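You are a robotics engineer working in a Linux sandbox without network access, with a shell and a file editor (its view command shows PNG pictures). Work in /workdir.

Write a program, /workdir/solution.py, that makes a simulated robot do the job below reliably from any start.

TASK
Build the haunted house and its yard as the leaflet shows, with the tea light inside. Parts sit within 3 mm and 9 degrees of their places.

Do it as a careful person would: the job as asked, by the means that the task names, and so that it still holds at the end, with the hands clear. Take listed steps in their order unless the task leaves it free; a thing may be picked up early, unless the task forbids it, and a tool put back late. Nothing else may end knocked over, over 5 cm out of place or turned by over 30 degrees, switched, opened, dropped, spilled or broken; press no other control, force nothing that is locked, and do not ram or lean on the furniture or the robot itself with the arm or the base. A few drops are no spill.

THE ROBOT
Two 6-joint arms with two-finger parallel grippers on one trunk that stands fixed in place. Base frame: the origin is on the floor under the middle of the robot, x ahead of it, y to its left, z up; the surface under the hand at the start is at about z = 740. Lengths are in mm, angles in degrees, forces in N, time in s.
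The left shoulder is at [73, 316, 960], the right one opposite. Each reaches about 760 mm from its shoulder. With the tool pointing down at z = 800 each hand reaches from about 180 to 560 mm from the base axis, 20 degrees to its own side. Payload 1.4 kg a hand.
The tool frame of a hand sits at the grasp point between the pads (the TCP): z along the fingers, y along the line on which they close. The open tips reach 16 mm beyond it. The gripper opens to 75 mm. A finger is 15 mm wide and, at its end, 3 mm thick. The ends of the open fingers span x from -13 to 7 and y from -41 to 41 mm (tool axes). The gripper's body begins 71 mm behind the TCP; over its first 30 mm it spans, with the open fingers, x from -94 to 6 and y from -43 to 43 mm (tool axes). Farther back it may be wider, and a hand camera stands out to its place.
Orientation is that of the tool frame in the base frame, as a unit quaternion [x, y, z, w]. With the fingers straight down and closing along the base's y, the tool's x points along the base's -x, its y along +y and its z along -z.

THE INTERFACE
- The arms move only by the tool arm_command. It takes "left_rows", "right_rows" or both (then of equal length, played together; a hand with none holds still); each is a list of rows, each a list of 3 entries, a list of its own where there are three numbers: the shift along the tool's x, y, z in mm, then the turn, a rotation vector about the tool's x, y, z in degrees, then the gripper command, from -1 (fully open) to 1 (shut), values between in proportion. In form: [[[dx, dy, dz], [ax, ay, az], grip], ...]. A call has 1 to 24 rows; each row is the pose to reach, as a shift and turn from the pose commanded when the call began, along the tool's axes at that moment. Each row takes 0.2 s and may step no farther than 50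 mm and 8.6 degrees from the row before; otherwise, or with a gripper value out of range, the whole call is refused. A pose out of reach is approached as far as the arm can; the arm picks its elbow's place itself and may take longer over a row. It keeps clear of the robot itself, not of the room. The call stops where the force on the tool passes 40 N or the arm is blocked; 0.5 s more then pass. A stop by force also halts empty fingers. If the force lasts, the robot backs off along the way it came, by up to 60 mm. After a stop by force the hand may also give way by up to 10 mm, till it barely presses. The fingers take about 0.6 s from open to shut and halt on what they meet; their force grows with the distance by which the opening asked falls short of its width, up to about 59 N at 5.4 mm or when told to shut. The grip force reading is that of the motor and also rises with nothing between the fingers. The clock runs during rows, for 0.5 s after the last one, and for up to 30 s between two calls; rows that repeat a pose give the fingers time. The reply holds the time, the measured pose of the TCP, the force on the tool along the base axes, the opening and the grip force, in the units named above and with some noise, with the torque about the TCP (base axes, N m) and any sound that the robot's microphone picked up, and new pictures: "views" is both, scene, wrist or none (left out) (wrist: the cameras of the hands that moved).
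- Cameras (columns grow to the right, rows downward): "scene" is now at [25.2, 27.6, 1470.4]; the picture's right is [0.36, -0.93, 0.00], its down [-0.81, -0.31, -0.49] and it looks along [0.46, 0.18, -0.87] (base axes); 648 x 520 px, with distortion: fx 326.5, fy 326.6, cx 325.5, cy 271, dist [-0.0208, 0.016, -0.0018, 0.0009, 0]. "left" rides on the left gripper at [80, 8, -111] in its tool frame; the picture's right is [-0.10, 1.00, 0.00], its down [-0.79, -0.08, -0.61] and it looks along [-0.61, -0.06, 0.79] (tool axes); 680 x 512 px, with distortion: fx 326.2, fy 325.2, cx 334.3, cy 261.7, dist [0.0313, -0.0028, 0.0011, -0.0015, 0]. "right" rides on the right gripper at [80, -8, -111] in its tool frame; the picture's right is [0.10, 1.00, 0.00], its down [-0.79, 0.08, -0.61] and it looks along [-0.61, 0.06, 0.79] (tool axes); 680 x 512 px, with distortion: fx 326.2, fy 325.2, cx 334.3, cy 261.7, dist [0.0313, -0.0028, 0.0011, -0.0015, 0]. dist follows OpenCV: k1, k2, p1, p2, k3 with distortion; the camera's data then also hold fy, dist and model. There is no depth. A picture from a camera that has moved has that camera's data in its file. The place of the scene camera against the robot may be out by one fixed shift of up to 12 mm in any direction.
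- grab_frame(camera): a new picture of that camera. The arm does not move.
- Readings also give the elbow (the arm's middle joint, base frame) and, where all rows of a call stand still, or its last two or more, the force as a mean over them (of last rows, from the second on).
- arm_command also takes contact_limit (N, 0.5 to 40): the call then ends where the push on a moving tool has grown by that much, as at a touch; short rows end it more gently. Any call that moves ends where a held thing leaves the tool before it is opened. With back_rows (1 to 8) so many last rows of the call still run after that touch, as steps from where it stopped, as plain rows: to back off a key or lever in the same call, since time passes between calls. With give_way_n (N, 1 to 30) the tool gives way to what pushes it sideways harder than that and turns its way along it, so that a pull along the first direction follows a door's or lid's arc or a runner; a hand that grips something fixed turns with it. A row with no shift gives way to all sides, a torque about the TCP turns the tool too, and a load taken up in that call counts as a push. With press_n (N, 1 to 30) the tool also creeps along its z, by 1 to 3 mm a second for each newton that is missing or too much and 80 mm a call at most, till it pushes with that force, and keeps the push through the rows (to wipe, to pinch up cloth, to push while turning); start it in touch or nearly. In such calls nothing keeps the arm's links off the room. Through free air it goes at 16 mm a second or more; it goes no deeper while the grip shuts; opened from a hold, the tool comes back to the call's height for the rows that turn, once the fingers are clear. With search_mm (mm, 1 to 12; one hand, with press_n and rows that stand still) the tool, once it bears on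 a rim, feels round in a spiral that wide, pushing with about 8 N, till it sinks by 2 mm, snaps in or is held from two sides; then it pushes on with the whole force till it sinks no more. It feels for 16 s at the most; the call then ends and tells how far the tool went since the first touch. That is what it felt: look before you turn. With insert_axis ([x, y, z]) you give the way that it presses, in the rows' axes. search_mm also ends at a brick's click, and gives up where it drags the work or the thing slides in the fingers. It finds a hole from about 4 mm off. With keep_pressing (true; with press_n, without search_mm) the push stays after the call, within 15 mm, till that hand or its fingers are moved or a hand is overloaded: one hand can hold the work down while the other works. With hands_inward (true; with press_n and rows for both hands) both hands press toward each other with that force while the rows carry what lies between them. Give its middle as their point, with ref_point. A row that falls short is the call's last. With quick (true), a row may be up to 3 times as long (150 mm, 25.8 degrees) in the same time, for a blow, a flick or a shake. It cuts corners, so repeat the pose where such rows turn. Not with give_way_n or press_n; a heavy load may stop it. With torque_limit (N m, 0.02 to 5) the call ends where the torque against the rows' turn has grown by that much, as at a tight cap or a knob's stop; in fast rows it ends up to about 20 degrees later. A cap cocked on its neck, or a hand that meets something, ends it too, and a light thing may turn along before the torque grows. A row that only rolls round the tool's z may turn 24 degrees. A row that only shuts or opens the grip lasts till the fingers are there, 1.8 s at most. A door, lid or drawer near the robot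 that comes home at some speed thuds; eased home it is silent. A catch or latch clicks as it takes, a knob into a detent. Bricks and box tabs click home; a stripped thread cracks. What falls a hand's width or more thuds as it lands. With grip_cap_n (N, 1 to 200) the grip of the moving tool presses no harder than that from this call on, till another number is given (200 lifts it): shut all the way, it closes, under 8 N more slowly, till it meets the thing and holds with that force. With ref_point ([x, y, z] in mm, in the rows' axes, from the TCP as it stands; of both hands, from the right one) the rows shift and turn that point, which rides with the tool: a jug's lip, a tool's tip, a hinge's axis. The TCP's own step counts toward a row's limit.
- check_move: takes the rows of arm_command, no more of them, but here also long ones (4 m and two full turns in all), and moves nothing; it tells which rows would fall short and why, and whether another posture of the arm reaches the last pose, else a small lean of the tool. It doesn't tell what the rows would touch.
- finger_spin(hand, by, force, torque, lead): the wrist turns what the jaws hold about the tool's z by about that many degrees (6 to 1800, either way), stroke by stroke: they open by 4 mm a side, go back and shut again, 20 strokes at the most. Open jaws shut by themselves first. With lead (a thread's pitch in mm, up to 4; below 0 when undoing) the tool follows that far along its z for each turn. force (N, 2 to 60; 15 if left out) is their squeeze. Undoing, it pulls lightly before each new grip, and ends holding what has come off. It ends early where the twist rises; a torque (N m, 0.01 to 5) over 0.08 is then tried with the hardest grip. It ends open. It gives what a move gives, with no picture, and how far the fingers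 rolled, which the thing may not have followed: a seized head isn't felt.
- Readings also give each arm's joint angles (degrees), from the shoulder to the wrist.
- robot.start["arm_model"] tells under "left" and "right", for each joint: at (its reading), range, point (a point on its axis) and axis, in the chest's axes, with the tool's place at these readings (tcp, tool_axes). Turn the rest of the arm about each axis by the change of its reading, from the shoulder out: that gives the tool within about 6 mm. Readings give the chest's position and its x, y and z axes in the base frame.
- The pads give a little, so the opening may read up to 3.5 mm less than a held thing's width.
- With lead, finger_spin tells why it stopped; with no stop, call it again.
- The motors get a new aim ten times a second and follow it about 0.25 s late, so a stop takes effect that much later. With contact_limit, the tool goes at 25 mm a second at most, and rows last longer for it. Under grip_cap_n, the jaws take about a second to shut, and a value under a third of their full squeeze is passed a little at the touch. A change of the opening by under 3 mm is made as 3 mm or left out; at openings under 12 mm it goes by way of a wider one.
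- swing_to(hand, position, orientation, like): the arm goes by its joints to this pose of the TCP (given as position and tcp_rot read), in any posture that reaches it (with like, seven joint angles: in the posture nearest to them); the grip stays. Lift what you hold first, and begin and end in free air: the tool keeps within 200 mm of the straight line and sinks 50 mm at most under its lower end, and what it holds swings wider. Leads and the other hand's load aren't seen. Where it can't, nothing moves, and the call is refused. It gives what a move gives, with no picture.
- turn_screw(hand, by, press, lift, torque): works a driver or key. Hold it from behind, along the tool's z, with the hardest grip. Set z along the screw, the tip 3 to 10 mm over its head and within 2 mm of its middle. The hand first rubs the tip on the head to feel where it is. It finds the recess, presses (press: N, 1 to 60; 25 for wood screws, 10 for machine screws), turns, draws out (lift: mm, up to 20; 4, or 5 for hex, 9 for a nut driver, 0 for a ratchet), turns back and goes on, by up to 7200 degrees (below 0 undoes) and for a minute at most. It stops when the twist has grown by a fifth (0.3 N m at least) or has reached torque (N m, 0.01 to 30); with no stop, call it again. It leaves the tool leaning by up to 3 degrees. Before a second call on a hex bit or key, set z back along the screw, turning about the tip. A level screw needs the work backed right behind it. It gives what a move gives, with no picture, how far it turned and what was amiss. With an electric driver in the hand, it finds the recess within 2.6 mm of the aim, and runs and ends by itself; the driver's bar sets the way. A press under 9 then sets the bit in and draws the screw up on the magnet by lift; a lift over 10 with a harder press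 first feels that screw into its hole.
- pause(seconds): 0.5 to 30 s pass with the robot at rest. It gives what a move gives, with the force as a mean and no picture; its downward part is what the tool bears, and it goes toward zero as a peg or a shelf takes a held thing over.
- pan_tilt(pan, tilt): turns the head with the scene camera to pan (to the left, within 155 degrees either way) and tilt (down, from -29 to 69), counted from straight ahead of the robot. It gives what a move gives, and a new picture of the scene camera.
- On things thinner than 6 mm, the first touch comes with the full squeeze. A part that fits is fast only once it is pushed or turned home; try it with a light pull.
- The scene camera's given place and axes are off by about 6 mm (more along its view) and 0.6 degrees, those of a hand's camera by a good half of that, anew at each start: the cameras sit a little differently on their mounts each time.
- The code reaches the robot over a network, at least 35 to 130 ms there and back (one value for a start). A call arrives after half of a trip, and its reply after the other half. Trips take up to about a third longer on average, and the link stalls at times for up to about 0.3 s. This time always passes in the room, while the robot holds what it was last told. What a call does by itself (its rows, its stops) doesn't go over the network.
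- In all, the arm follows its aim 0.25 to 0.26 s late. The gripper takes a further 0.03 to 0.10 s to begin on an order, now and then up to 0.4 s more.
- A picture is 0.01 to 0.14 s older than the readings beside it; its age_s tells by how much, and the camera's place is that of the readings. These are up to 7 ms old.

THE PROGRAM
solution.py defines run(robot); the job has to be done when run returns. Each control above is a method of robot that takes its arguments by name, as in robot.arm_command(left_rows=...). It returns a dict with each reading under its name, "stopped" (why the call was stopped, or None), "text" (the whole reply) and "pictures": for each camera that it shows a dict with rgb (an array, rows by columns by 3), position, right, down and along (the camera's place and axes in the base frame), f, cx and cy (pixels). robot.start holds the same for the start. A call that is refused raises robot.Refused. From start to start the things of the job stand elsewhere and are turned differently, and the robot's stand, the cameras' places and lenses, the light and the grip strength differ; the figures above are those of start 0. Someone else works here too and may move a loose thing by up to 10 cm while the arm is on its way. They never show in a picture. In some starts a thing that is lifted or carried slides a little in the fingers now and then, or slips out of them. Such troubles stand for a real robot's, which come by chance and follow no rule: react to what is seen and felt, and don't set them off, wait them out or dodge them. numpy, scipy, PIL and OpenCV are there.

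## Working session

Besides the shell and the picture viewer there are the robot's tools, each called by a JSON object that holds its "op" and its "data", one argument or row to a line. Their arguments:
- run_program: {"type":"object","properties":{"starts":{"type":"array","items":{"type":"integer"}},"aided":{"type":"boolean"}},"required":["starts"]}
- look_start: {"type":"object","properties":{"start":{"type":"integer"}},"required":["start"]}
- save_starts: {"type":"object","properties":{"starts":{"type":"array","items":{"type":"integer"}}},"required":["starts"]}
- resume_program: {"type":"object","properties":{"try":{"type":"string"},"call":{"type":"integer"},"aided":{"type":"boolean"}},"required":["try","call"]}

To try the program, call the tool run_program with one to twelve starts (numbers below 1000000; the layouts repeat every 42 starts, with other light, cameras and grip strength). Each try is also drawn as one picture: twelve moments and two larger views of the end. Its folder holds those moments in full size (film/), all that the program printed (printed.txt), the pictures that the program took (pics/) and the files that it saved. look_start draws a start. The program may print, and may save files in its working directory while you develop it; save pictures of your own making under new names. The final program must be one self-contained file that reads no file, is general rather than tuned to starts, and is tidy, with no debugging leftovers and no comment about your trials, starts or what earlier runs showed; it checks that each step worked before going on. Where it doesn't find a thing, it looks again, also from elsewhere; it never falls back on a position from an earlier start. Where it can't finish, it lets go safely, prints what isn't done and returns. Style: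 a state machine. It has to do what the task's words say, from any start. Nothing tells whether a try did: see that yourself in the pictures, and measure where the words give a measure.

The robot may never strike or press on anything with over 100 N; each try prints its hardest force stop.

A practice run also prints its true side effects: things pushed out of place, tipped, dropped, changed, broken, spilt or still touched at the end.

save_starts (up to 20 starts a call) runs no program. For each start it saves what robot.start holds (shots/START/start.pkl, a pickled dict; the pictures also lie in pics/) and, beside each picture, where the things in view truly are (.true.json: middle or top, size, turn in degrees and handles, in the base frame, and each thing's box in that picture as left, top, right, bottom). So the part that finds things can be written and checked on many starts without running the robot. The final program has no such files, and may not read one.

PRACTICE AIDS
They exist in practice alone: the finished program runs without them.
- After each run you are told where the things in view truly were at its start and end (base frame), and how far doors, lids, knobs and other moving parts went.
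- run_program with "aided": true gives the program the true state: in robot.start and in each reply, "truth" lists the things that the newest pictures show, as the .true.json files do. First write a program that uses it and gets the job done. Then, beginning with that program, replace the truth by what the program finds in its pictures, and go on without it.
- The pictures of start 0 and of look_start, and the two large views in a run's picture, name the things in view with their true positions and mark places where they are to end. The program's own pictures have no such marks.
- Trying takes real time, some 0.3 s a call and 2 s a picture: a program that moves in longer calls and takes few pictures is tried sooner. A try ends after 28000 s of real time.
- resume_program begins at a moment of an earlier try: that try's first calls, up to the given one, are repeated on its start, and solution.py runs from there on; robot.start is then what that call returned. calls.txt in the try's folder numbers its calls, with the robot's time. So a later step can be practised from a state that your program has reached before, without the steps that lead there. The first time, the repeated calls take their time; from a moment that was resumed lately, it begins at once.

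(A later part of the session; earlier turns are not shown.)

```bash
cd /workdir/dev; ./lg 050_start733 0 9999 -g 'GLANCE|INSERT|TROUBLE|STATE|Trouble|again' | cut -c1-175 | sed -n 1,110p
```

```text
88#49 GLANCE land tea light aim [0.0 -2.0] read [-1.3 -1.4 -5.0] seen [-1.2 -0.9 -4.6] state [-1.2 -0.7 6.3 -8.7 -0.4 0.0]
92#52 GLANCE press_home tea light aim [0.0 -2.0] read [-0.6 1.0 -5.4] seen [-0.4 0.8 -4.9] state [-0.3 0.8 3.2 -0.4 -0.5 0.1]
92#52 INSERT tea light left recess manner 1 OK 10s
127#78 GLANCE land left wall aim [0.0 -2.0] read [-2.2 -2.5 -1.5] seen [-4.7 -3.1 -0.1] state [-4.7 3.0 8.2 16.4 0.3 0.1]
133#85 GLANCE land left wall aim [2.8 -1.3] read [-1.6 -1.8 -0.4] seen [-5.0 -2.7 -0.3] state [-5.0 2.7 8.0 16.2 0.4 -0.1]
139#92 GLANCE land left wall aim [4.5 -0.9] read [-1.1 -1.7 -0.8] seen [-4.0 -2.2 -0.4] state [-3.9 2.1 7.9 16.1 0.3 -0.1]
145#99 GLANCE land left wall aim [4.5 -1.0] read [2.2 -1.6 1.2] seen [-3.8 -2.4 -0.3] state [-3.7 2.3 8.0 16.1 0.1 -0.1]
145#99 INSERT left wall left slot manner -1 FAIL 25s
155#110 GLANCE land left wall aim [4.5 -0.9] read [-2.8 -2.0 -0.6] seen [-4.5 -2.3 -0.3] state [-4.5 2.3 7.9 16.2 0.3 -0.1]
161#117 GLANCE land left wall aim [4.5 -1.0] read [-1.5 -2.2 -0.6] seen [-5.3 -2.7 -0.5] state [-5.2 2.6 7.8 16.3 0.8 -0.5]
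167#124 GLANCE land left wall aim [4.5 -0.8] read [-3.7 -1.9 -0.8] seen [-5.8 -2.0 -0.4] state [-5.8 1.9 7.8 16.1 0.7 -0.3]
173#131 GLANCE land left wall aim [4.5 -1.1] read [-2.8 -2.5 -0.5] seen [-5.5 -2.3 -0.5] state [-5.5 2.2 7.7 16.2 0.7 -0.4]
173#131 INSERT left wall left slot manner -1 FAIL 24s
186#143 GLANCE land left wall aim [4.5 -1.3] read [-1.1 -2.2 -0.6] seen [-3.1 -3.0 -0.2] state [-3.1 2.9 8.0 16.2 -0.0 0.2]
192#150 GLANCE land left wall aim [4.5 -0.8] read [-3.3 -1.5 -0.5] seen [-5.3 -1.9 -0.4] state [-5.3 1.9 7.8 16.1 0.3 0.0]
198#157 GLANCE land left wall aim [4.5 -1.1] read [-4.7 -2.2 -0.8] seen [-6.4 -2.4 -0.4] state [-6.4 2.3 7.8 16.1 0.6 -0.1]
204#164 GLANCE land left wall aim [4.5 -1.1] read [-2.2 -2.5 -0.6] seen [-4.8 -2.5 -0.4] state [-4.8 2.4 7.8 16.1 0.4 -0.2]
204#164 INSERT left wall left slot manner -1 FAIL 24s
234#180 GLANCE land left wall aim [0.0 -2.0] read [-6.7 -3.1 -0.1] seen [-8.0 -4.4 0.1] state [-8.0 4.3 8.4 16.4 0.7 -0.2]
240#187 GLANCE land left wall aim [4.0 -0.6] read [-5.3 -3.3 -0.8] seen [-5.9 -3.2 -0.3] state [-5.9 3.1 7.9 16.4 0.4 -0.0]
269#202 GLANCE land left wall aim [0.0 -2.0] read [-1.1 -4.3 0.0] seen [-1.0 -2.4 -0.5] state [-0.9 -2.3 7.8 -16.0 0.2 0.3]
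272#205 GLANCE hook left wall aim [0.0 -2.0] read [0.2 -1.8 -1.4] seen [-0.6 -0.5 -1.3] state [-0.6 -0.4 7.0 -16.3 0.2 -0.2]
276#208 GLANCE press_home left wall aim [0.0 -2.0] read [0.2 0.0 -7.0] seen [-0.9 0.3 -7.9] state [-0.9 0.3 -0.2 -0.5 -0.0 -0.1]
276#208 INSERT left wall left slot manner 1 OK 12s
310#233 GLANCE land left wall aim [0.0 -2.0] read [-0.9 -1.9 -0.2] seen [-0.4 -2.6 -0.5] state [-0.4 -2.6 7.7 -16.0 -0.1 0.1]
314#236 GLANCE hook left wall aim [0.0 -2.0] read [-1.0 0.6 -1.8] seen [0.1 -0.3 -1.6] state [0.1 -0.3 6.7 -15.6 -0.4 -0.1]
317#239 GLANCE press_home left wall aim [0.0 -2.0] read [-1.4 0.4 -7.5] seen [0.1 -0.0 -7.6] state [0.1 -0.0 0.1 -0.8 -0.2 0.0]
317#239 INSERT left wall left slot manner 1 OK 13s
356#265 GLANCE land right wall aim [0.0 -2.0] read [-2.6 -0.3 1.9] seen [-0.4 -1.2 -0.4] state [-0.3 -1.1 7.8 -15.6 -1.7 0.4]
359#268 GLANCE hook right wall aim [0.0 -2.0] read [-1.7 5.3 2.6] seen [1.0 4.4 0.4] state [1.0 4.5 8.6 -15.0 -2.1 0.4]
359#268 INSERT right wall left slot manner 1 FAIL 9s
366#278 GLANCE land right wall aim [0.0 -2.0] read [-0.7 -1.9 -0.3] seen [0.2 -1.6 -0.9] state [0.2 -1.6 7.3 -15.7 -0.2 0.1]
370#281 GLANCE hook right wall aim [0.0 -2.0] read [-0.8 1.5 -1.9] seen [0.2 -0.2 -1.7] state [0.2 -0.1 6.5 -15.6 -0.3 0.1]
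373#284 GLANCE press_home right wall aim [0.0 -2.0] read [-0.9 0.7 -7.4] seen [0.2 0.1 -7.8] state [0.2 0.1 -0.1 -0.8 -0.2 0.1]
373#284 INSERT right wall left slot manner 1 OK 12s
408#308 GLANCE land window gable aim [0.0 -2.0] read [-0.9 0.6 0.1] seen [-1.9 0.9 0.3] state [-1.9 -0.9 8.6 15.6 0.2 0.1]
414#315 GLANCE land window gable aim [1.2 -3.4] read [-1.2 -0.8 -1.3] seen [-2.5 -0.3 -1.5] state [-2.5 0.2 6.8 15.8 0.2 -0.0]
418#320 GLANCE land window gable aim [2.3 -3.9] read [0.9 -1.7 -0.9] seen [-0.2 -1.0 -0.7] state [-0.2 0.9 7.6 15.7 0.1 -0.1]
421#323 GLANCE hook window gable aim [2.3 -3.9] read [1.4 0.6 -1.6] seen [-0.2 -0.4 -1.4] state [-0.2 0.3 6.9 16.4 -0.1 0.0]
425#326 GLANCE press_home window gable aim [2.3 -3.9] read [2.6 1.3 -7.5] seen [0.9 0.0 -6.9] state [0.9 -0.0 0.8 0.6 0.0 -0.0]
425#326 INSERT window gable left slot manner -1 OK 23s
467#356 GLANCE press_home window gable aim [0.0 -0.0] read [0.4 -0.3 -70.3] seen [0.5 0.5 -70.1] state [0.5 0.5 -0.1 0.1 -0.1 0.1]
467#356 INSERT window gable right lap manner 0 OK 12s
517#391 GLANCE lower door gable aim [0.0 -0.0] read [0.7 0.3 -63.6] seen [-0.0 0.2 -63.6] state [-0.0 0.2 6.4 0.2 -0.2 0.1]
522#394 GLANCE press_home door gable aim [0.0 -0.0] read [1.4 -0.2 -69.6] seen [0.3 -0.0 -69.4] state [0.3 -0.0 0.6 0.2 -0.3 0.0]
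522#394 INSERT door gable left lap manner 0 OK 18s
551#414 GLANCE land ridge aim [0.0 -2.0] read [-1.3 -1.6 -0.2] seen [-1.1 -1.0 -0.2] state [-1.1 -0.9 8.3 -15.5 0.3 -0.0]
554#417 GLANCE hook ridge aim [0.0 -2.0] read [-2.0 -1.0 -0.8] seen [-1.2 -0.3 -0.6] state [-1.2 -0.3 7.9 -15.5 0.2 0.3]
558#420 GLANCE press_home ridge aim [0.0 -2.0] read [-2.3 -0.6 -8.4] seen [-1.3 -0.2 -8.5] state [-1.3 -0.2 -0.5 -0.4 0.4 -0.0]
558#420 INSERT ridge left slot manner 1 OK 10s
604#452 GLANCE lower ridge aim [0.0 -0.0] read [3.5 -0.5 -12.6] seen [1.8 -0.5 -12.2] state [1.8 -0.5 10.6 -0.1 0.6 0.1]
611#462 GLANCE lower ridge aim [0.0 -0.0] read [2.6 -0.5 -12.7] seen [1.7 -0.3 -12.2] state [1.7 -0.3 10.6 -0.1 0.2 0.0]
618#472 GLANCE lower ridge aim [0.0 -0.0] read [3.1 -0.1 -12.5] seen [2.0 -0.2 -12.2] state [2.0 -0.2 10.6 0.0 0.3 0.1]
624#476 GLANCE lower ridge aim [0.0 -0.0] read [2.6 -0.1 -12.7] seen [1.6 -0.0 -12.4] state [1.6 -0.0 10.4 0.0 0.1 0.0]
631#486 GLANCE lower ridge aim [0.0 -0.0] read [3.1 -0.6 -12.6] seen [2.3 -0.2 -12.4] state [2.3 -0.2 10.4 -0.0 -0.1 -0.0]
638#496 GLANCE lower ridge aim [0.0 -0.0] read [3.6 0.5 -13.1] seen [2.4 -0.2 -12.4] state [2.4 -0.2 10.4 -0.1 0.0 -0.0]
644#500 GLANCE lower ridge aim [0.0 -0.0] read [3.0 0.1 -13.3] seen [2.0 0.0 -12.4] state [2.0 0.0 10.4 -0.0 -0.1 0.2]
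651#510 GLANCE lower ridge aim [0.0 -0.0] read [2.9 -0.5 -13.0] seen [1.9 -0.3 -12.6] state [1.9 -0.3 10.2 0.1 0.1 0.1]
658#520 GLANCE lower ridge aim [0.0 -0.0] read [2.6 -0.2 -13.2] seen [2.2 -0.0 -12.5] state [2.2 -0.0 10.3 -0.1 -0.1 0.1]
658#520 INSERT ridge left lap manner 0 FAIL 63s
678#536 GLANCE lower ridge aim [0.0 -0.0] read [3.8 -0.2 -12.5] seen [2.6 -0.1 -12.4] state [2.6 -0.1 10.4 -0.0 0.1 0.1]
686#546 GLANCE lower ridge aim [0.0 -0.0] read [2.9 -0.6 -12.5] seen [1.9 0.0 -12.3] state [1.9 0.0 10.5 0.0 0.4 -0.1]
693#556 GLANCE lower ridge aim [0.0 -0.0] read [3.2 -0.3 -12.1] seen [2.0 0.0 -12.3] state [2.0 0.0 10.5 0.1 0.5 -0.1]
699#560 GLANCE lower ridge aim [0.0 -0.0] read [3.2 -0.2 -12.7] seen [1.7 -0.1 -12.4] state [1.7 -0.1 10.4 -0.0 0.2 -0.1]
706#570 GLANCE lower ridge aim [0.0 -0.0] read [3.3 -0.1 -12.8] seen [2.1 -0.3 -12.4] state [2.1 -0.3 10.4 -0.1 0.2 0.0]
713#580 GLANCE lower ridge aim [0.0 -0.0] read [3.7 -0.4 -12.7] seen [2.9 -0.3 -12.3] state [2.9 -0.3 10.5 0.0 0.4 0.2]
718#584 GLANCE lower ridge aim [0.0 -0.0] read [3.5 0.0 -13.0] seen [2.5 -0.2 -12.4] state [2.5 -0.2 10.4 0.1 0.3 0.4]
726#594 GLANCE lower ridge aim [0.0 -0.0] read [2.9 0.5 -12.7] seen [2.5 -0.2 -12.3] state [2.5 -0.2 10.5 -0.0 0.2 0.1]
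734#604 GLANCE lower ridge aim [0.0 -0.0] read [3.4 -0.1 -12.6] seen [2.7 -0.2 -12.1] state [2.7 -0.2 10.7 0.1 0.7 0.0]
734#604 INSERT ridge left lap manner 0 FAIL 63s
752#618 GLANCE lower ridge aim [0.0 -0.0] read [3.9 0.6 -12.9] seen [3.1 0.1 -12.3] state [3.1 0.1 10.5 -0.1 -0.1 -0.0]
760#628 GLANCE lower ridge aim [0.0 -0.0] read [2.1 0.5 -12.3] seen [2.8 -0.1 -12.3] state [2.8 -0.1 10.5 -0.0 -0.0 0.1]
768#638 GLANCE lower ridge aim [0.0 -0.0] read [5.0 -0.3 -12.2] seen [3.6 0.2 -12.2] state [3.6 0.2 10.6 0.1 0.2 -0.1]
773#642 GLANCE lower ridge aim [0.0 -0.0] read [3.6 -0.1 -12.6] seen [2.3 0.3 -12.2] state [2.3 0.3 10.6 0.3 0.3 -0.1]
781#652 GLANCE lower ridge aim [0.0 -0.0] read [4.5 -1.1 -12.7] seen [3.1 0.1 -12.2] state [3.1 0.1 10.6 0.2 0.3 -0.2]
789#662 GLANCE lower ridge aim [0.0 -0.0] read [3.7 -0.6 -13.0] seen [3.1 0.1 -12.4] state [3.1 0.1 10.4 0.0 -0.1 -0.2]
794#666 GLANCE lower ridge aim [0.0 -0.0] read [3.9 -0.5 -12.5] seen [2.9 0.4 -12.1] state [2.9 0.4 10.7 0.2 0.3 -0.4]
803#676 GLANCE lower ridge aim [0.0 -0.0] read [3.3 -0.8 -12.8] seen [2.4 0.2 -12.1] state [2.4 0.2 10.7 -0.0 0.3 -0.2]
811#686 GLANCE lower ridge aim [0.0 -0.0] read [4.2 -0.1 -12.8] seen [3.2 0.3 -12.2] state [3.2 0.3 10.6 -0.0 0.1 -0.1]
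811#686 INSERT ridge left lap manner 0 FAIL 63s
841#705 GLANCE lower ridge aim [0.0 -0.0] read [3.9 -0.5 -12.8] seen [3.1 -0.2 -12.4] state [3.1 -0.2 10.4 0.1 0.1 0.3]
849#715 GLANCE lower ridge aim [0.0 -0.0] read [4.1 -0.7 -12.6] seen [3.4 -0.1 -12.5] state [3.4 -0.1 10.3 0.1 0.0 -0.0]
856#725 GLANCE lower ridge aim [0.0 -0.0] read [4.1 -0.1 -12.9] seen [3.5 0.0 -12.4] state [3.5 0.0 10.4 0.2 0.3 -0.2]
861#729 GLANCE lower ridge aim [0.0 -0.0] read [3.8 0.0 -12.6] seen [3.2 0.2 -12.4] state [3.2 0.2 10.4 0.3 0.6 0.0]
869#739 GLANCE lower ridge aim [0.0 -0.0] read [4.0 -0.2 -12.6] seen [3.5 0.1 -12.6] state [3.5 0.1 10.2 0.1 -0.1 -0.2]
874#743 GLANCE lower ridge aim [0.0 -0.0] read [4.3 0.1 -12.7] seen [3.5 0.0 -12.5] state [3.5 0.0 10.3 -0.1 -0.1 -0.2]
880#747 GLANCE lower ridge aim [0.0 -0.0] read [3.9 0.8 -12.8] seen [3.0 0.3 -12.3] state [3.0 0.3 10.5 0.1 0.2 -0.3]
887#757 GLANCE lower ridge aim [0.0 -0.0] read [4.1 -0.4 -12.8] seen [3.3 -0.1 -12.4] state [3.3 -0.1 10.4 0.0 0.1 0.0]
895#767 GLANCE lower ridge aim [0.0 -0.0] read [3.4 0.2 -12.0] seen [2.9 -0.1 -12.1] state [2.9 -0.1 10.7 0.2 0.5 0.1]
895#767 INSERT ridge left lap manner 0 FAIL 61s
915#783 GLANCE lower ridge aim [0.0 -0.0] read [4.5 -0.7 -11.8] seen [4.2 -0.1 -12.4] state [4.2 -0.1 10.4 0.1 0.1 0.1]
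923#793 GLANCE lower ridge aim [0.0 -0.0] read [4.0 -0.2 -12.9] seen [3.8 -0.0 -12.3] state [3.8 -0.0 10.5 -0.0 0.1 0.0]
931#803 GLANCE lower ridge aim [0.0 -0.0] read [3.7 0.2 -12.1] seen [3.3 -0.0 -12.1] state [3.3 -0.0 10.7 0.2 0.3 -0.0]
936#807 GLANCE lower ridge aim [0.0 -0.0] read [4.1 0.6 -12.3] seen [3.5 0.2 -12.3] state [3.5 0.2 10.5 0.3 0.1 -0.1]
945#817 GLANCE lower ridge aim [0.0 -0.0] read [4.3 0.7 -12.4] seen [3.9 -0.1 -12.3] state [3.9 -0.1 10.5 0.1 -0.1 -0.0]
952#827 GLANCE lower ridge aim [0.0 -0.0] read [4.0 0.1 -12.7] seen [3.1 -0.0 -12.3] state [3.1 -0.0 10.5 0.1 0.1 -0.1]
958#831 GLANCE lower ridge aim [0.0 -0.0] read [3.9 0.4 -12.5] seen [3.1 0.2 -12.2] state [3.1 0.2 10.6 0.3 0.4 0.0]
965#841 GLANCE lower ridge aim [0.0 -0.0] read [3.7 -0.8 -12.6] seen [2.9 -0.1 -12.3] state [2.9 -0.1 10.5 0.2 0.3 -0.0]
973#851 GLANCE lower ridge aim [0.0 -0.0] read [3.9 0.1 -12.9] seen [3.4 0.1 -12.3] state [3.4 0.1 10.5 0.2 -0.0 -0.0]
973#851 INSERT ridge left lap manner 0 FAIL 65s
999#868 GLANCE lower ridge aim [0.0 -0.0] read [3.6 -0.6 -12.5] seen [3.5 -0.2 -12.4] state [3.5 -0.2 10.4 0.1 -0.2 0.2]
1006#878 GLANCE lower ridge aim [0.0 -0.0] read [3.6 -1.0 -10.7] seen [2.4 0.1 -11.9] state [2.4 0.1 10.9 0.3 0.5 -0.0]
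1014#888 GLANCE lower ridge aim [0.0 -0.0] read [4.0 -0.7 -11.4] seen [3.2 0.3 -12.2] state [3.2 0.3 10.6 0.2 0.0 -0.0]
1018#892 GLANCE lower ridge aim [0.0 -0.0] read [3.9 -0.5 -11.4] seen [3.2 0.3 -12.2] state [3.2 0.3 10.6 0.0 -0.0 -0.0]
1026#902 GLANCE lower ridge aim [0.0 -0.0] read [3.6 -1.3 -11.3] seen [2.6 -0.0 -12.0] state [2.6 -0.0 10.8 0.2 0.4 0.1]
1034#912 GLANCE lower ridge aim [0.0 -0.0] read [3.9 0.6 -12.0] seen [2.7 0.2 -12.2] state [2.7 0.2 10.6 0.0 0.1 -0.0]
1039#916 GLANCE lower ridge aim [0.0 -0.0] read [3.3 -0.5 -12.0] seen [2.7 0.1 -12.1] state [2.7 0.1 10.7 0.1 0.3 0.2]
1046#926 GLANCE lower ridge aim [0.0 -0.0] read [3.2 0.0 -12.4] seen [2.2 0.2 -12.2] state [2.2 0.2 10.6 0.0 0.0 -0.2]
1054#936 GLANCE lower ridge aim [0.0 -0.0] read [3.4 0.3 -12.5] seen [2.4 -0.0 -12.1] state [2.4 -0.0 10.7 0.1 0.1 0.1]
1054#936 INSERT ridge left lap manner 0 FAIL 62s
```

```bash
cd /workdir/dev; ./lg 050_start733 425 480 -m -a -l -f | cut -c1-190 | head -110
```

```text
563#425 strayed [] of ['left roof board', 'right roof board']
563#425 at base [461.8 156.8 751.8] yaw -94.7 tilt 0.0
563#425 at left rack [447.7 428.3 752.0] yaw -88.8 tilt 0.0
563#425 at right rack [438.5 -122.1 752.1] yaw -90.1 tilt 0.1
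563#425 at left roof board [368.7 -134.0 753.5] yaw -90.1 tilt 0.1
563#425 at right roof board [292.8 -33.2 753.7] yaw -2.0 tilt 0.4
563#425 at tea light [506.5 188.2 743.8] yaw 40.3 tilt 0.4
563#425 PLAN ridge cpu 72
563#425 hop ridge left grasp 17 cost 1.8 to place
563#425 PICK ridge cpu 72
571#427 r travel<parkx25 lag [-2.5 1.1 -2.4] w 13.3
573#428 l travel<gox5 lag [2.0 -1.2 0.1] w 21.1
573#429 l fingers: NO sh 0.45 am 40 su 0 d [0.0 -0.0 -0.0 -0.0 0.0 0.0]
573#429 l left rack: ok sh 0.76 am 222 su 4 d [-0.9 -0.3 -0.1 -0.0 0.2 -0.2]
573#429 l ridge: ok sh 0.85 am 175 su 4 d [-0.8 -0.1 -0.1 0.0 0.0 -0.2]
574#430 l slide<settlex2 lag [2.3 -0.5 1.2] w 21.1
575#431 l slide<settlex2 lag [2.4 -0.5 -0.7] w 21.1
577#432 l slide<take_holdx7 lag [0.8 -0.3 -2.9] w 21.1
577#433 l fingers: NO sh 0.41 am 37 su 0 d [0.0 -0.0 0.0 -0.0 0.0 0.0]
577#433 l left rack: ok sh 0.96 am 102 su 2 d [0.3 0.3 0.2 0.0 0.1 -0.2]
577#433 l ridge: ok sh 0.73 am 194 su 3 d [-0.4 -0.2 -0.2 0.0 -0.0 -0.1]
579#434 l slide<settlex2 lag [2.5 0.1 -1.2] w 21.1
580#435 l slide<settlex2 lag [2.3 -0.6 -1.0] w 21.1
581#436 l slide<settlex2 lag [2.2 -0.5 -0.9] w 21.1
582#437 l slide<settlex2 lag [2.1 -0.6 -0.6] w 21.1
583#438 l jaws<take_holdx2 lag [0.3 -1.0 -0.6] w 3.1
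584#439 l slide<risex5 lag [3.6 1.7 3.8] w 3.1
584#439 drawn ridge True
584#439 CARRY ridge cpu 73
589#440 l travel<gox20 lag [2.4 0.2 0.6] w 3.1
589#440 FIT ridge cpu 73
595#441 r travel<post_watcherx24 lag [-1.0 1.5 -4.3] w 13.3
595#442 r base: ok sh 0.77 am 840 su 7 d [1.5 1.8 -1.2 0.0 -0.2 -0.1]
595#442 r window gable: ok sh 0.81 am 180 su 1 d [-0.2 0.1 0.2 -0.0 0.0 -0.3]
595#442 r door gable: ok sh 0.96 am 170 su 0 d [0.0 0.0 -0.0 0.0 0.0 0.0]
595#442 r ridge: ok sh 0.69 am 135 su 1 d [-1.2 -0.2 -0.8 -0.0 0.0 -0.1]
595#443 l base: ok sh 0.77 am 613 su 2 d [-0.1 -1.0 0.2 -0.2 0.0 -0.0]
595#443 l window gable: ok sh 0.87 am 136 su 1 d [-0.2 0.0 -0.2 -0.0 -0.0 0.0]
595#443 l door gable: ok sh 0.89 am 194 su 2 d [0.0 -0.1 0.1 -0.1 0.0 -0.0]
595#443 l ridge: ok sh 0.81 am 160 su 1 d [-0.1 0.1 -0.0 -0.1 0.0 0.0]
597#444 l slide<hoverx2 lag [0.9 -0.7 -3.1] w 3.1 state [1.9 -0.0 25.9 -0.0 0.0 -0.1]
598#445 l slide<settlex2 lag [2.3 -0.9 -0.3] w 3.1 state [2.9 -0.3 24.9 -0.1 -0.2 -0.1]
599#446 l slide<settlex2 lag [2.5 -0.2 0.2] w 3.1 state [2.9 -0.4 24.4 -0.1 -0.2 -0.1]
600#447 l slide<settlex2 lag [2.3 -0.3 -0.8] w 3.1 state [3.0 -0.2 25.4 -0.0 -0.6 -0.0]
601#448 l slide<lowerx3 lag [1.2 0.3 -1.6] w 3.1 state [1.4 -0.8 16.8 -0.1 0.0 0.1]
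602#449 l slide<lowerx3 lag [2.5 -1.7 -6.5] w 3.1 state [3.7 0.1 10.2 0.1 -0.2 -0.2]
604#450 l slide<lowerx3 lag [2.9 0.3 -13.0] w 3.1 state [3.4 -0.2 10.2 -0.0 0.3 0.1]
604#452 r base: ok sh 0.78 am 802 su 1 d [0.4 0.3 -0.1 0.1 -0.0 0.1]
604#452 l base: ok sh 0.77 am 625 su 1 d [-0.2 -2.1 -0.2 -0.2 -0.0 -0.0]
604#452 r ridge: ok sh 0.77 am 160 su 0 d [-0.2 -0.3 0.0 -0.2 0.2 -0.3]
604#452 l ridge: ok sh 0.82 am 150 su 1 d [0.0 0.2 -0.1 0.1 -0.0 0.3]
604#452 GLANCE lower ridge aim [0.0 -0.0] read [3.5 -0.5 -12.6] seen [1.8 -0.5 -12.2] state [1.8 -0.5 10.6 -0.1 0.6 0.1]
605#453 l slide<hoverx2 lag [3.6 -0.4 0.4] w 3.1 state [4.1 -0.5 10.6 0.1 -0.4 -0.2]
605#454 r base: ok sh 0.78 am 799 su 0 d [0.1 -0.0 0.0 0.0 0.0 -0.0]
605#454 r window gable: ok sh 0.84 am 161 su 1 d [-0.4 -0.1 0.1 0.0 -0.0 0.0]
605#454 r door gable: ok sh 0.93 am 139 su 2 d [0.0 -0.0 0.1 0.1 0.0 0.0]
605#454 r ridge: ok sh 0.77 am 162 su 3 d [-1.2 0.0 0.3 0.0 0.3 0.0]
605#455 l base: ok sh 0.77 am 623 su 2 d [0.3 0.0 0.0 0.1 -0.1 -0.1]
605#455 l window gable: ok sh 0.80 am 113 su 1 d [-0.1 0.2 -0.0 0.0 -0.0 -0.0]
605#455 l door gable: ok sh 0.90 am 217 su 3 d [-0.1 -0.1 -0.1 0.1 -0.0 -0.0]
605#455 l ridge: ok sh 0.78 am 147 su 0 d [-0.0 -0.0 -0.0 -0.0 0.0 0.0]
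607#456 l slide<hoverx2 lag [1.9 -0.4 -0.8] w 3.1 state [2.4 -0.3 11.7 -0.0 -0.2 0.4]
608#457 l slide<settlex2 lag [2.0 -0.0 0.3] w 3.1 state [2.5 -0.7 10.6 0.0 -0.2 -0.1]
609#458 l slide<settlex2 lag [1.5 -0.2 -0.0] w 3.1 state [2.1 0.2 11.0 0.0 -0.3 0.1]
610#459 l slide<settlex2 lag [1.3 0.1 0.4] w 3.1 state [1.8 0.2 10.6 0.0 -0.2 -0.2]
611#460 l slide<lowerx3 lag [1.5 0.4 -12.7] w 3.1 state [2.3 -0.1 10.1 -0.1 0.1 0.0]
611#462 r base: ok sh 0.78 am 803 su 0 d [0.4 0.3 -0.0 0.0 -0.0 -0.0]
611#462 l base: ok sh 0.77 am 622 su 1 d [-0.3 -1.0 -0.3 -0.1 0.0 -0.0]
611#462 r ridge: ok sh 0.77 am 160 su 0 d [-0.1 -0.2 0.1 -0.1 0.0 -0.3]
611#462 l ridge: ok sh 0.81 am 148 su 1 d [0.0 0.1 -0.1 0.1 -0.0 0.3]
611#462 GLANCE lower ridge aim [0.0 -0.0] read [2.6 -0.5 -12.7] seen [1.7 -0.3 -12.2] state [1.7 -0.3 10.6 -0.1 0.2 0.0]
612#463 l slide<hoverx2 lag [2.7 1.0 -0.2] w 3.1 state [3.0 -0.8 11.0 -0.1 -0.3 -0.1]
612#464 r base: ok sh 0.77 am 798 su 0 d [-0.0 -0.0 -0.0 0.0 -0.0 -0.0]
612#464 r window gable: ok sh 0.82 am 163 su 1 d [-0.3 -0.1 0.0 0.0 -0.0 0.0]
612#464 r door gable: ok sh 0.94 am 140 su 0 d [-0.1 0.0 0.0 0.0 -0.0 -0.0]
612#464 r ridge: ok sh 0.76 am 159 su 1 d [-0.6 0.1 -0.0 0.0 0.1 -0.0]
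612#465 l base: ok sh 0.76 am 616 su 2 d [0.2 -0.2 0.1 -0.0 -0.0 0.1]
612#465 l window gable: ok sh 0.78 am 111 su 1 d [-0.1 -0.1 -0.1 -0.0 0.0 0.0]
612#465 l door gable: ok sh 0.92 am 224 su 1 d [0.0 -0.0 0.1 -0.0 -0.0 0.0]
612#465 l ridge: ok sh 0.78 am 146 su 0 d [-0.0 0.0 -0.0 -0.0 0.0 0.0]
614#466 l slide<hoverx2 lag [1.3 -0.5 -1.0] w 3.1 state [2.0 0.2 11.8 0.0 -0.3 0.1]
615#467 l slide<settlex2 lag [1.4 0.1 0.6] w 3.1 state [2.1 0.3 10.3 -0.0 -0.3 -0.2]
616#468 l slide<settlex2 lag [1.9 0.6 0.3] w 3.1 state [2.3 0.2 10.6 0.0 -0.4 0.1]
617#469 l slide<settlex2 lag [1.8 0.4 -0.1] w 3.1 state [2.2 -0.2 11.0 -0.1 -0.2 0.0]
618#470 l slide<lowerx3 lag [1.7 0.7 -12.4] w 3.1 state [2.6 0.4 10.3 0.1 0.0 -0.1]
618#472 r base: ok sh 0.77 am 799 su 1 d [0.4 0.4 -0.0 0.0 0.0 -0.1]
618#472 l base: ok sh 0.77 am 618 su 1 d [0.1 -1.4 -0.1 -0.2 -0.0 -0.1]
618#472 r ridge: ok sh 0.79 am 166 su 0 d [-0.1 -0.1 0.1 -0.2 0.1 -0.2]
618#472 l ridge: ok sh 0.79 am 147 su 0 d [0.0 0.1 -0.1 0.2 0.0 0.1]
618#472 GLANCE lower ridge aim [0.0 -0.0] read [3.1 -0.1 -12.5] seen [2.0 -0.2 -12.2] state [2.0 -0.2 10.6 0.0 0.3 0.1]
622#473 l follow<wigglex13 lag [0.7 0.5 -8.1] w 3.1 state [2.3 0.2 10.0 -0.1 -0.3 0.4]
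624#474 l slide<lowerx3 lag [1.6 0.3 -13.2] w 3.1 state [2.5 -0.1 10.1 0.1 -0.1 0.0]
624#476 r base: ok sh 0.76 am 790 su 0 d [0.1 0.1 -0.0 -0.0 0.0 0.1]
624#476 l base: ok sh 0.76 am 613 su 0 d [-0.3 -1.5 0.0 -0.2 -0.0 -0.1]
624#476 r ridge: ok sh 0.76 am 159 su 0 d [-0.0 -0.3 0.2 -0.3 -0.0 -0.1]
624#476 l ridge: ok sh 0.79 am 146 su 1 d [0.0 0.2 -0.1 0.2 0.0 0.1]
624#476 GLANCE lower ridge aim [0.0 -0.0] read [2.6 -0.1 -12.7] seen [1.6 -0.0 -12.4] state [1.6 -0.0 10.4 0.0 0.1 0.0]
625#477 l slide<hoverx2 lag [2.3 1.2 0.6] w 3.1 state [2.4 -0.1 10.2 -0.1 -0.2 0.4]
625#478 r base: ok sh 0.78 am 803 su 0 d [-0.0 -0.0 0.0 0.0 0.0 0.0]
625#478 r window gable: ok sh 0.84 am 163 su 1 d [-0.4 -0.1 0.0 0.0 -0.0 0.0]
625#478 r door gable: ok sh 0.95 am 139 su 1 d [0.2 -0.1 0.0 0.0 0.0 0.0]
625#478 r ridge: ok sh 0.80 am 170 su 2 d [-0.7 -0.0 0.4 0.0 0.2 -0.0]
625#479 l base: ok sh 0.76 am 612 su 1 d [0.1 0.1 0.1 0.0 -0.0 -0.1]
625#479 l window gable: ok sh 0.80 am 113 su 2 d [-0.2 0.2 0.0 0.0 0.0 0.0]
625#479 l door gable: ok sh 0.90 am 220 su 2 d [0.1 -0.1 0.0 -0.0 -0.0 0.0]
625#479 l ridge: ok sh 0.80 am 150 su 0 d [-0.0 -0.0 -0.0 -0.0 0.0 0.0]
627#480 l slide<hoverx2 lag [1.8 -0.0 0.2] w 3.1 state [2.2 -0.3 10.7 0.0 -0.3 -0.0]
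```

```bash
cd /workdir/dev; cat src/50_moving.py
```

```text
# --------------------------------------------------------------------------
# Moving the arms
# --------------------------------------------------------------------------

STICTION = np.array([0.09, 0.42, 0.22, 0.2, 0.1, 0.3])  # how far each joint trails its command while it moves
STIFFNESS = np.array([80, 80, 80, 12, 10, 10]) * 1000 * math.pi / 180  # N mm per degree


class Trouble(Exception):
    """A step did not go as it should."""


class NoRoute(Trouble):
    """An arm cannot get there; it has touched nothing."""


def between(A, B, step=49.0, turn_step=8.4):
    """Poses on the straight way from A to B, without A."""
    d = untwist(inv(A) @ B)
    count = max(1, math.ceil(norm(d[:3]) / step), math.ceil(norm(d[3:]) / turn_step))
    return ramp(A, B, count)


def lead(move):
    """What the joints' commands must be ahead by, against their friction, for a move of the joints."""
    return STICTION * np.clip(move / 0.08, -1, 1)


def ramp(A, B, count):
    return list(A @ twist(np.arange(1, count + 1)[:, None] / count * untwist(inv(A) @ B)))


class Arms:
    def __init__(self, robot, belief, rng):
        self.robot, self.belief, self.rng = robot, belief, rng
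        belief.read(robot.start)
        self.aims = {hand: arm.reading for hand, arm in belief.arms.items()}
        self.grips, self.adrift = dict.fromkeys(SIDE, -1.0), dict.fromkeys(SIDE, False)

    def play(self, hand, aims, **options):
        """Lead a hand through poses given as the arm reads them."""
        aims = [pose for A, B in zip([self.aims[hand], *aims], aims) for pose in between(A, B)]
        for first in range(0, len(aims), 24):
            some = aims[first:first + 24]
            steps = untwist(inv(self.aims[hand]) @ np.array(some))
            rows = [[step[:3].tolist(), step[3:].tolist(), self.grips[hand]] for step in steps]
            reply = self.robot.arm_command(**{hand + "_rows": rows}, **options)
            self.belief.read(reply)
            short = next((reply[key] for key in reply if "reach" in key), None)
            self.aims[hand] = some[-1]
            if short or reply["stopped"]:
                self.anchor(hand)
            if short:
                raise NoRoute(f"the {hand} arm fell short: {short}")
            if reply["stopped"]:
                raise Trouble(f"the {hand} arm stopped: {reply['stopped']}")

    def anchor(self, hand):
        """A call that ends early leaves the commanded pose unknown: command the pose at which the arm stands."""
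        joints = np.clip(self.belief.arms[hand].joints, JOINT_RANGE[:, 0] + 1, JOINT_RANGE[:, 1] - 1)
        aim = self.aims[hand] = forward(hand, joints)
        self.adrift[hand] = True
        with suppress(self.robot.Refused):
            reply = self.robot.swing_to(hand=hand, position=aim[:3, 3].tolist(), like=np.insert(joints, 2, 0).tolist(),
                                        orientation=Rotation.from_matrix(aim[:3, :3]).as_quat().tolist())
            self.belief.read(reply)
            self.adrift[hand] = bool(reply["stopped"])

    def set_opening(self, hand, opening):
        """The jaws go to this opening with the hand's next move."""
        self.grips[hand] = 1 - 2 * opening / FULL_OPENING

    def jaws(self, hand, opening, **options):
        self.set_opening(hand, opening)
        self.play(hand, [self.aims[hand]] * 2, **options)

    def posture_for(self, hand, goal):
        """The posture for a true tool pose, or for one a little short of it where the arm is at its limits."""
        for short in range(10):
            posture = self.belief.posture(hand, drawn_in(hand, goal, short))
            if posture[2] > LEAST_ELBOW and (self.belief.slack(hand, posture) if short < 4 else slack(posture)) > -1:
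                return posture
        raise NoRoute(f"a pose is out of the {hand} arm's reach")

    def travel(self, hand, posture, insist=False, step=45.0):
        """Go to a posture round all obstacles; if it insists, also by a narrow way."""
        room = Room(self.belief)
        room.openings[hand] = max(room.openings[hand], (1 - self.grips[hand]) * FULL_OPENING / 2)
        route = room.route(hand, posture, self.rng) or insist and room.route(hand, posture, self.rng, 4.0)
        if not route:
            raise NoRoute(f"no free way for the {hand} arm")
        aims, last = [], posture_of(hand, self.aims[hand])
        for q in route:
            fine = forward(hand, last + np.linspace(0, 1, 41)[:, None] * (q - last))
            distances, angles = gap(fine[:-1], fine[1:])
            along = np.r_[0, np.cumsum(np.maximum(distances / step, angles / 7.5))]
            parts = np.interp(np.linspace(0, along[-1], math.ceil(along[-1]) + 2)[1:], along, np.linspace(0, 1, 41))
            aims += list(forward(hand, last + parts[:, None] * (q - last)))
            aims.append(aims[-1])
            last = q
        self.play(hand, aims)
        if self.adrift[hand]:
            self.anchor(hand)

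    def park(self, hand, posture=PARKED):
        if abs(self.belief.arms[hand].joints - posture).max() > 3:
            self.travel(hand, posture, posture is PARKED)

    def park_both(self):
        """One arm may be in the other's way, so each gets a second turn."""
        for hand in SIDE:
            with suppress(NoRoute):
                self.park(hand)
        for hand in SIDE:
            self.park(hand)

    def go(self, hand, goal, then=()):
        """Travel to a true tool pose. The other arm makes way for it, and for the poses that follow."""
        posture, other = self.posture_for(hand, goal), OTHER[hand]
        for aside in (self.belief.arms[other].joints, HOME, PARKED):
            room = Room(self.belief).suppose(other, self.belief.tools(other, aside))
            if aside is PARKED or room.from_other_arm(hand, np.array([goal, *then])).min() > 22:
                try:
                    self.park(other, aside)
                    return self.travel(hand, posture, aside is PARKED)
                except NoRoute:
                    if aside is PARKED:
                        raise

    def slide(self, hand, *goals, step=15.0):
        """Go straight to each of some true tool poses."""
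        aims, last = [], posture_of(hand, self.belief.arms[hand].reading)
        for goal in goals:
            wanted = self.posture_for(hand, goal)
            start, end = forward(hand, np.array([last, wanted]) + lead(wanted - last))
            aims += [start] + between(start, end, step, 3.0)
            last = wanted
        self.play(hand, aims)

    def settle(self, hand, goal, tolerance, frame=np.eye(4), tries=4):
        """Correct the tool's pose until a frame that rides on it is where it should be."""
        for _ in range(tries):
            if (abs(untwist(inv(goal @ frame) @ self.belief.pose(hand) @ frame)[:3]) < tolerance).all():
                return
            self.slide(hand, goal)

    def bearing(self, hand, goal, force, point, way=(0, 0, 0)):
        """The command under which the tool, at a true pose and about to move a short way, exerts a force at a point."""
        wanted = self.posture_for(hand, goal)
        moved = apply(forward(hand, wanted + np.vstack([np.zeros(6), 0.01 * np.eye(6)])), apply(inv(goal), [point]))[:, 0]
        torques = (moved[1:] - moved[0]) @ force / math.radians(0.01)
        return forward(hand, wanted + lead(self.posture_for(hand, shift(*way) @ goal) - wanted) + torques / STIFFNESS)

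    def relax(self, hand):
        """Stop pushing, and stay where the arm is."""
        self.play(hand, ramp(self.aims[hand], self.belief.arms[hand].reading, 2))
```

```bash
cd /workdir/dev; cat t_post.py; python3 t_post.py 050_start733 left 78 85 430 436 444 446 447 449 457 459 1180 2>&1 | tail -30; cat harness.py | sed -n 1,140p
```

```text
import sys,glob
from harness import *
run=glob.glob('/workdir/runs/'+sys.argv[1])[0]; h=sys.argv[2]
L={n:(k,kw,r) for n,k,kw,r in pickle.load(open(run+'/calls.pkl','rb'))}
ns=list(map(int,sys.argv[3:]))
ck=max(c for c in glob.glob(run+'/ck_*.pkl') if int(c[-8:-4])<=ns[0])
J,_,_=restore(ck,None); b=J.belief
for k in ('zero','sag','gain'): print(k,np.round(b.x[b.blocks[h,k]],2))
for n in ns:
    k,kw,r=L[n]
    if h+'_joint angles' not in r: continue
    q=np.delete(r[h+'_joint angles'],2)
    print(n,k,'q',np.round(q,1),'true',np.round(q+b.joint_errors(h,q,b.x,0.0),1),'F',r[h+'_contact_force'],'M',r[h+'_moment'],r['stopped'] and 'STOP')
zero [ 1.01 -0.37  0.21 -4.02 -0.4   1.78]
sag [0.03 0.05 0.38 0.38]
gain [ 0.09  0.24 -0.17  0.   -0.08  0.  ]
430 arm_command q [-36.4  19.4 113.5  46.1  99.3  53.3] true [-35.4  19.  113.7  42.1  98.9  55.1] F [4.6, 4.6, -1.3] M [-0.1, 0.01, 0.04] None
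436 arm_command q [-37.9  29.2 118.3  31.3  99.1  52. ] true [-36.9  28.9 118.5  27.3  98.7  53.8] F [-3.9, -3.1, 1.6] M [-0.02, 0.01, -0.05] None
444 arm_command q [12.9 48.3 54.  71.8 91.9  7.2] true [14.  48.1 54.4 67.8 91.5  9. ] F [0.1, -0.4, 1.1] M [0.02, 0.0, 0.08] None
446 arm_command q [12.8 48.4 54.3 71.7 91.9  7.3] true [13.9 48.2 54.7 67.7 91.5  9.1] F [-4.1, 0.1, -0.4] M [0.01, -0.03, -0.02] None
447 arm_command q [12.8 48.8 53.4 72.5 91.8  7.3] true [13.9 48.6 53.8 68.5 91.4  9.1] F [-6.1, 1.0, -1.0] M [0.04, -0.03, 0.01] None
449 arm_command q [12.7 48.  58.1 68.1 91.7  7.1] true [13.8 47.8 58.5 64.1 91.3  8.9] F [10.8, -3.2, 4.3] M [0.08, 0.09, -0.04] None
457 arm_command q [12.8 48.2 57.9 68.3 91.7  7.1] true [13.9 48.  58.3 64.3 91.3  8.9] F [-2.8, 1.6, -0.7] M [0.02, -0.02, 0.02] None
459 arm_command q [12.7 48.4 57.4 68.5 91.8  7.2] true [13.8 48.2 57.8 64.5 91.4  9. ] F [2.7, 0.4, 1.4] M [0.02, 0.01, 0.03] None
1180 arm_command q [13.3 41.2 69.4 62.9 92.   7.4] true [14.4 41.  69.8 58.9 91.6  9.2] F [-7.1, 1.6, -1.2] M [0.02, -0.02, 0.02] None
"""development only: counts calls, logs fits and steps, saves checkpoints"""
import os; os.environ['OMP_NUM_THREADS']='1'; os.environ['OPENBLAS_NUM_THREADS']='1'
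from load import *
import traceback, functools, resource
cv2.setNumThreads(1)
LOG=[None]; NOW=[0.0,0]
def log(*a):
    if LOG[0] is None: LOG[0]=open('log.txt','a',buffering=1)
    print(f'{NOW[0]:6.1f} #{NOW[1]}',*a,file=LOG[0])
core.print=lambda *a:(log('PRINT',*a),print(f'{NOW[0]:.0f}',*a))
def r1(v): return '['+' '.join(f'{x:.1f}' for x in v)+']'
class Counted:
    def __init__(s,robot,n=0): s._r=robot; s.n=n; s.start=robot.start; s.Refused=robot.Refused; s.last=robot.start; s.log=[]; s.seen={}; s.note(robot.start)
    def note(s,r):
        for x in r.get('truth') or []:
            key=(x['name'],*x['centre'],x.get('yaw'),x.get('tilt'))
            if key not in s.seen and NOW[0]>=0: s.seen[key]=1; log('      TRUTH',x['name'],x['centre'],'yaw',x.get('yaw'),'tilt',x.get('tilt'))
    def __getattr__(s,k):
        f=getattr(s._r,k)
        def g(*a,**kw):
            r=f(*a,**kw); s.n+=1; s.last=r; NOW[:]=r.get('t',NOW[0]),s.n; s.note(r)
            s.log.append((s.n,k,kw,{a:b for a,b in r.items() if a not in('pictures','text')}))
            if r.get('heard'): log('      SOUND',r['heard'])
            return r
        return g
def save(obj,name):
    class P(pickle.Pickler):
        def persistent_id(s,o): return 'robot' if isinstance(o,Counted) else None
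    P(open(name,'wb')).dump(obj)
def restore(name,robot):
    class U(pickle.Unpickler):
        def persistent_load(s,p): return robot
    return U(open(name,'rb')).load()
def wrap(cls,name):
    def deco(g):
        f=getattr(cls,name); setattr(cls,name,lambda self,*a,**k:g(f,self,*a,**k))
    return deco
@wrap(Eyes,'take')
def _(f,self,camera):
    p=f(self,camera); p.n=self.robot.n; p.state=(self.belief.x.copy(),); return p
@wrap(Eyes,'thing')
def _(f,self,picture,name,*a,**k):
    self.label=name
    try: return f(self,picture,name,*a,**k)
    finally: self.label='fingers'
@wrap(Eyes,'match')
def _(f,self,picture,edges,relation,*a,**k):
    T0=relation(self.belief.x); fit=f(self,picture,edges,relation,*a,**k); label=getattr(self,'label','fingers')
    if fit is not None:
        fit.info=(picture,edges,label,untwist(inv(T0)@fit.pose))
        log(f'        ({picture.camera[0]} {label}: sh {fit.share:.2f} am {fit.amount:.0f} su {fit.surprise:.0f} d {r1(fit.info[3])})')
    return fit
@wrap(Eyes,'accept')
def _(f,self,fit):
    if fit is not None:
        picture,edges,label,d=fit.info; n=getattr(picture,'n',NOW[1])
        log(f'      {picture.camera[0]} {label}: {"ok" if fit else "NO"} sh {fit.share:.2f} am {fit.amount:.0f} su {fit.surprise:.0f} d {r1(d)}')
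        picture.marks=getattr(picture,'marks',[])+[(picture.project(apply(fit.pose,edges.points)).astype(np.float32),bool(fit),label)]
        pickle.dump((picture.camera,picture.marks),open(f'fit_{n:04d}.pkl','wb'))
    return f(self,fit)
@wrap(Arms,'play')
def _(f,self,hand,aims,**k):
    try: return f(self,hand,aims,**k)
    finally:
        a=self.belief.arms[hand]; F=JOB[0].fitting; who=sys._getframe(2).f_code.co_name+'<'+sys._getframe(3).f_code.co_name
        extra=''
        if STATE[0] is State.FIT and F.side==hand and F.hand.holds():
            extra='state '+r1(F.state())
            if F.manner: extra+=' edge '+r1(F.leading(F.state()))
        log(f'    {hand[0]} {who} rows {len(aims)} lag {r1(self.aims[hand][:3,3]-a.reading[:3,3])} w {a.opening:.1f} F {r1(self.robot.last.get(hand+'_contact_force',[0]))} {extra}')
@wrap(Fitting,'glance')
def _(f,self):
    s=f(self); who=sys._getframe(2).f_code.co_name
    log(f'  GLANCE {who} {self.name} aim {r1(self.aim)} read {r1(self.leading(self.state()))} seen {r1(self.leading(s))} state {r1(s)}'); return s
@wrap(Fitting,'insert')
def _(f,self):
    t=NOW[0]; r=f(self); log(f'  INSERT {self.name} {self.side} {self.spot.joint} manner {self.manner} {"OK" if r else "FAIL"} {NOW[0]-t:.0f}s'); return r
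@wrap(Hand,'draw_out')
def _(f,self,*a):
    r=f(self,*a); log(f'    drawn {self.name} {r}'); return r
@wrap(Finder,'strayed')
def _(f,self,names):
    o=f(self,names); log('    strayed',sorted(o),'of',sorted(names)); return o
@wrap(Finder,'offset')
def _(f,self,picture,name):
    o=f(self,picture,name); log('    offset',name,None if o is None else r1(o)); return o
JOB=[None]; STATE=[None]
def drive(robot,prepare=None,limit=1e9,resume=None):
    R=Counted(robot); state=State.SURVEY
    if resume: J,state,R.n=restore(resume,R); J.belief.read(robot.start)
    else: J=Job(R)
    JOB[0]=J
    if prepare: state=prepare(J) or state
    try:
        while state is not State.END:
            if state in (State.PLAN,State.ARRANGE,State.CARRY,State.INSPECT): save((J,state,R.n),f'ck_{R.n:04d}.pkl')
            if NOW[0]>limit and state in (State.PLAN,State.RECOVER,State.ARRANGE): state=State.FINISH
            STATE[0]=state; log(state.name,J.current(),f'cpu {time.process_time():.0f}'); new=J.step(state)
            if state in (State.PLAN,State.ARRANGE) and new is State.PICK:
                h=J.hop; log('  hop',h.start.name,h.start.hand,f'grasp {h.index} cost {h.cost:.1f}','to place' if h.end.spot is LEAFLET[h.start.name] else f'to stop {h.end.spot.board} {r1(h.end.spot.place[:2,3])}')
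            if state in (State.SURVEY,State.EXAMINE,State.ARRANGE) and J.planner.lying():
                for n in SEARCHES: T=J.belief.pose(n); log('  at',n,r1(T[:3,3]),f'yaw {heading(T):.1f} tilt {tilt_of(T):.1f}')
            state=new
        J.report()
    except Exception:
        log(traceback.format_exc()); print(traceback.format_exc()[-600:])
    pickle.dump(R.log,open('calls.pkl','wb'))
    log('end rss',resource.getrusage(resource.RUSAGE_SELF).ru_maxrss//1024,'cpu',time.process_time())
```

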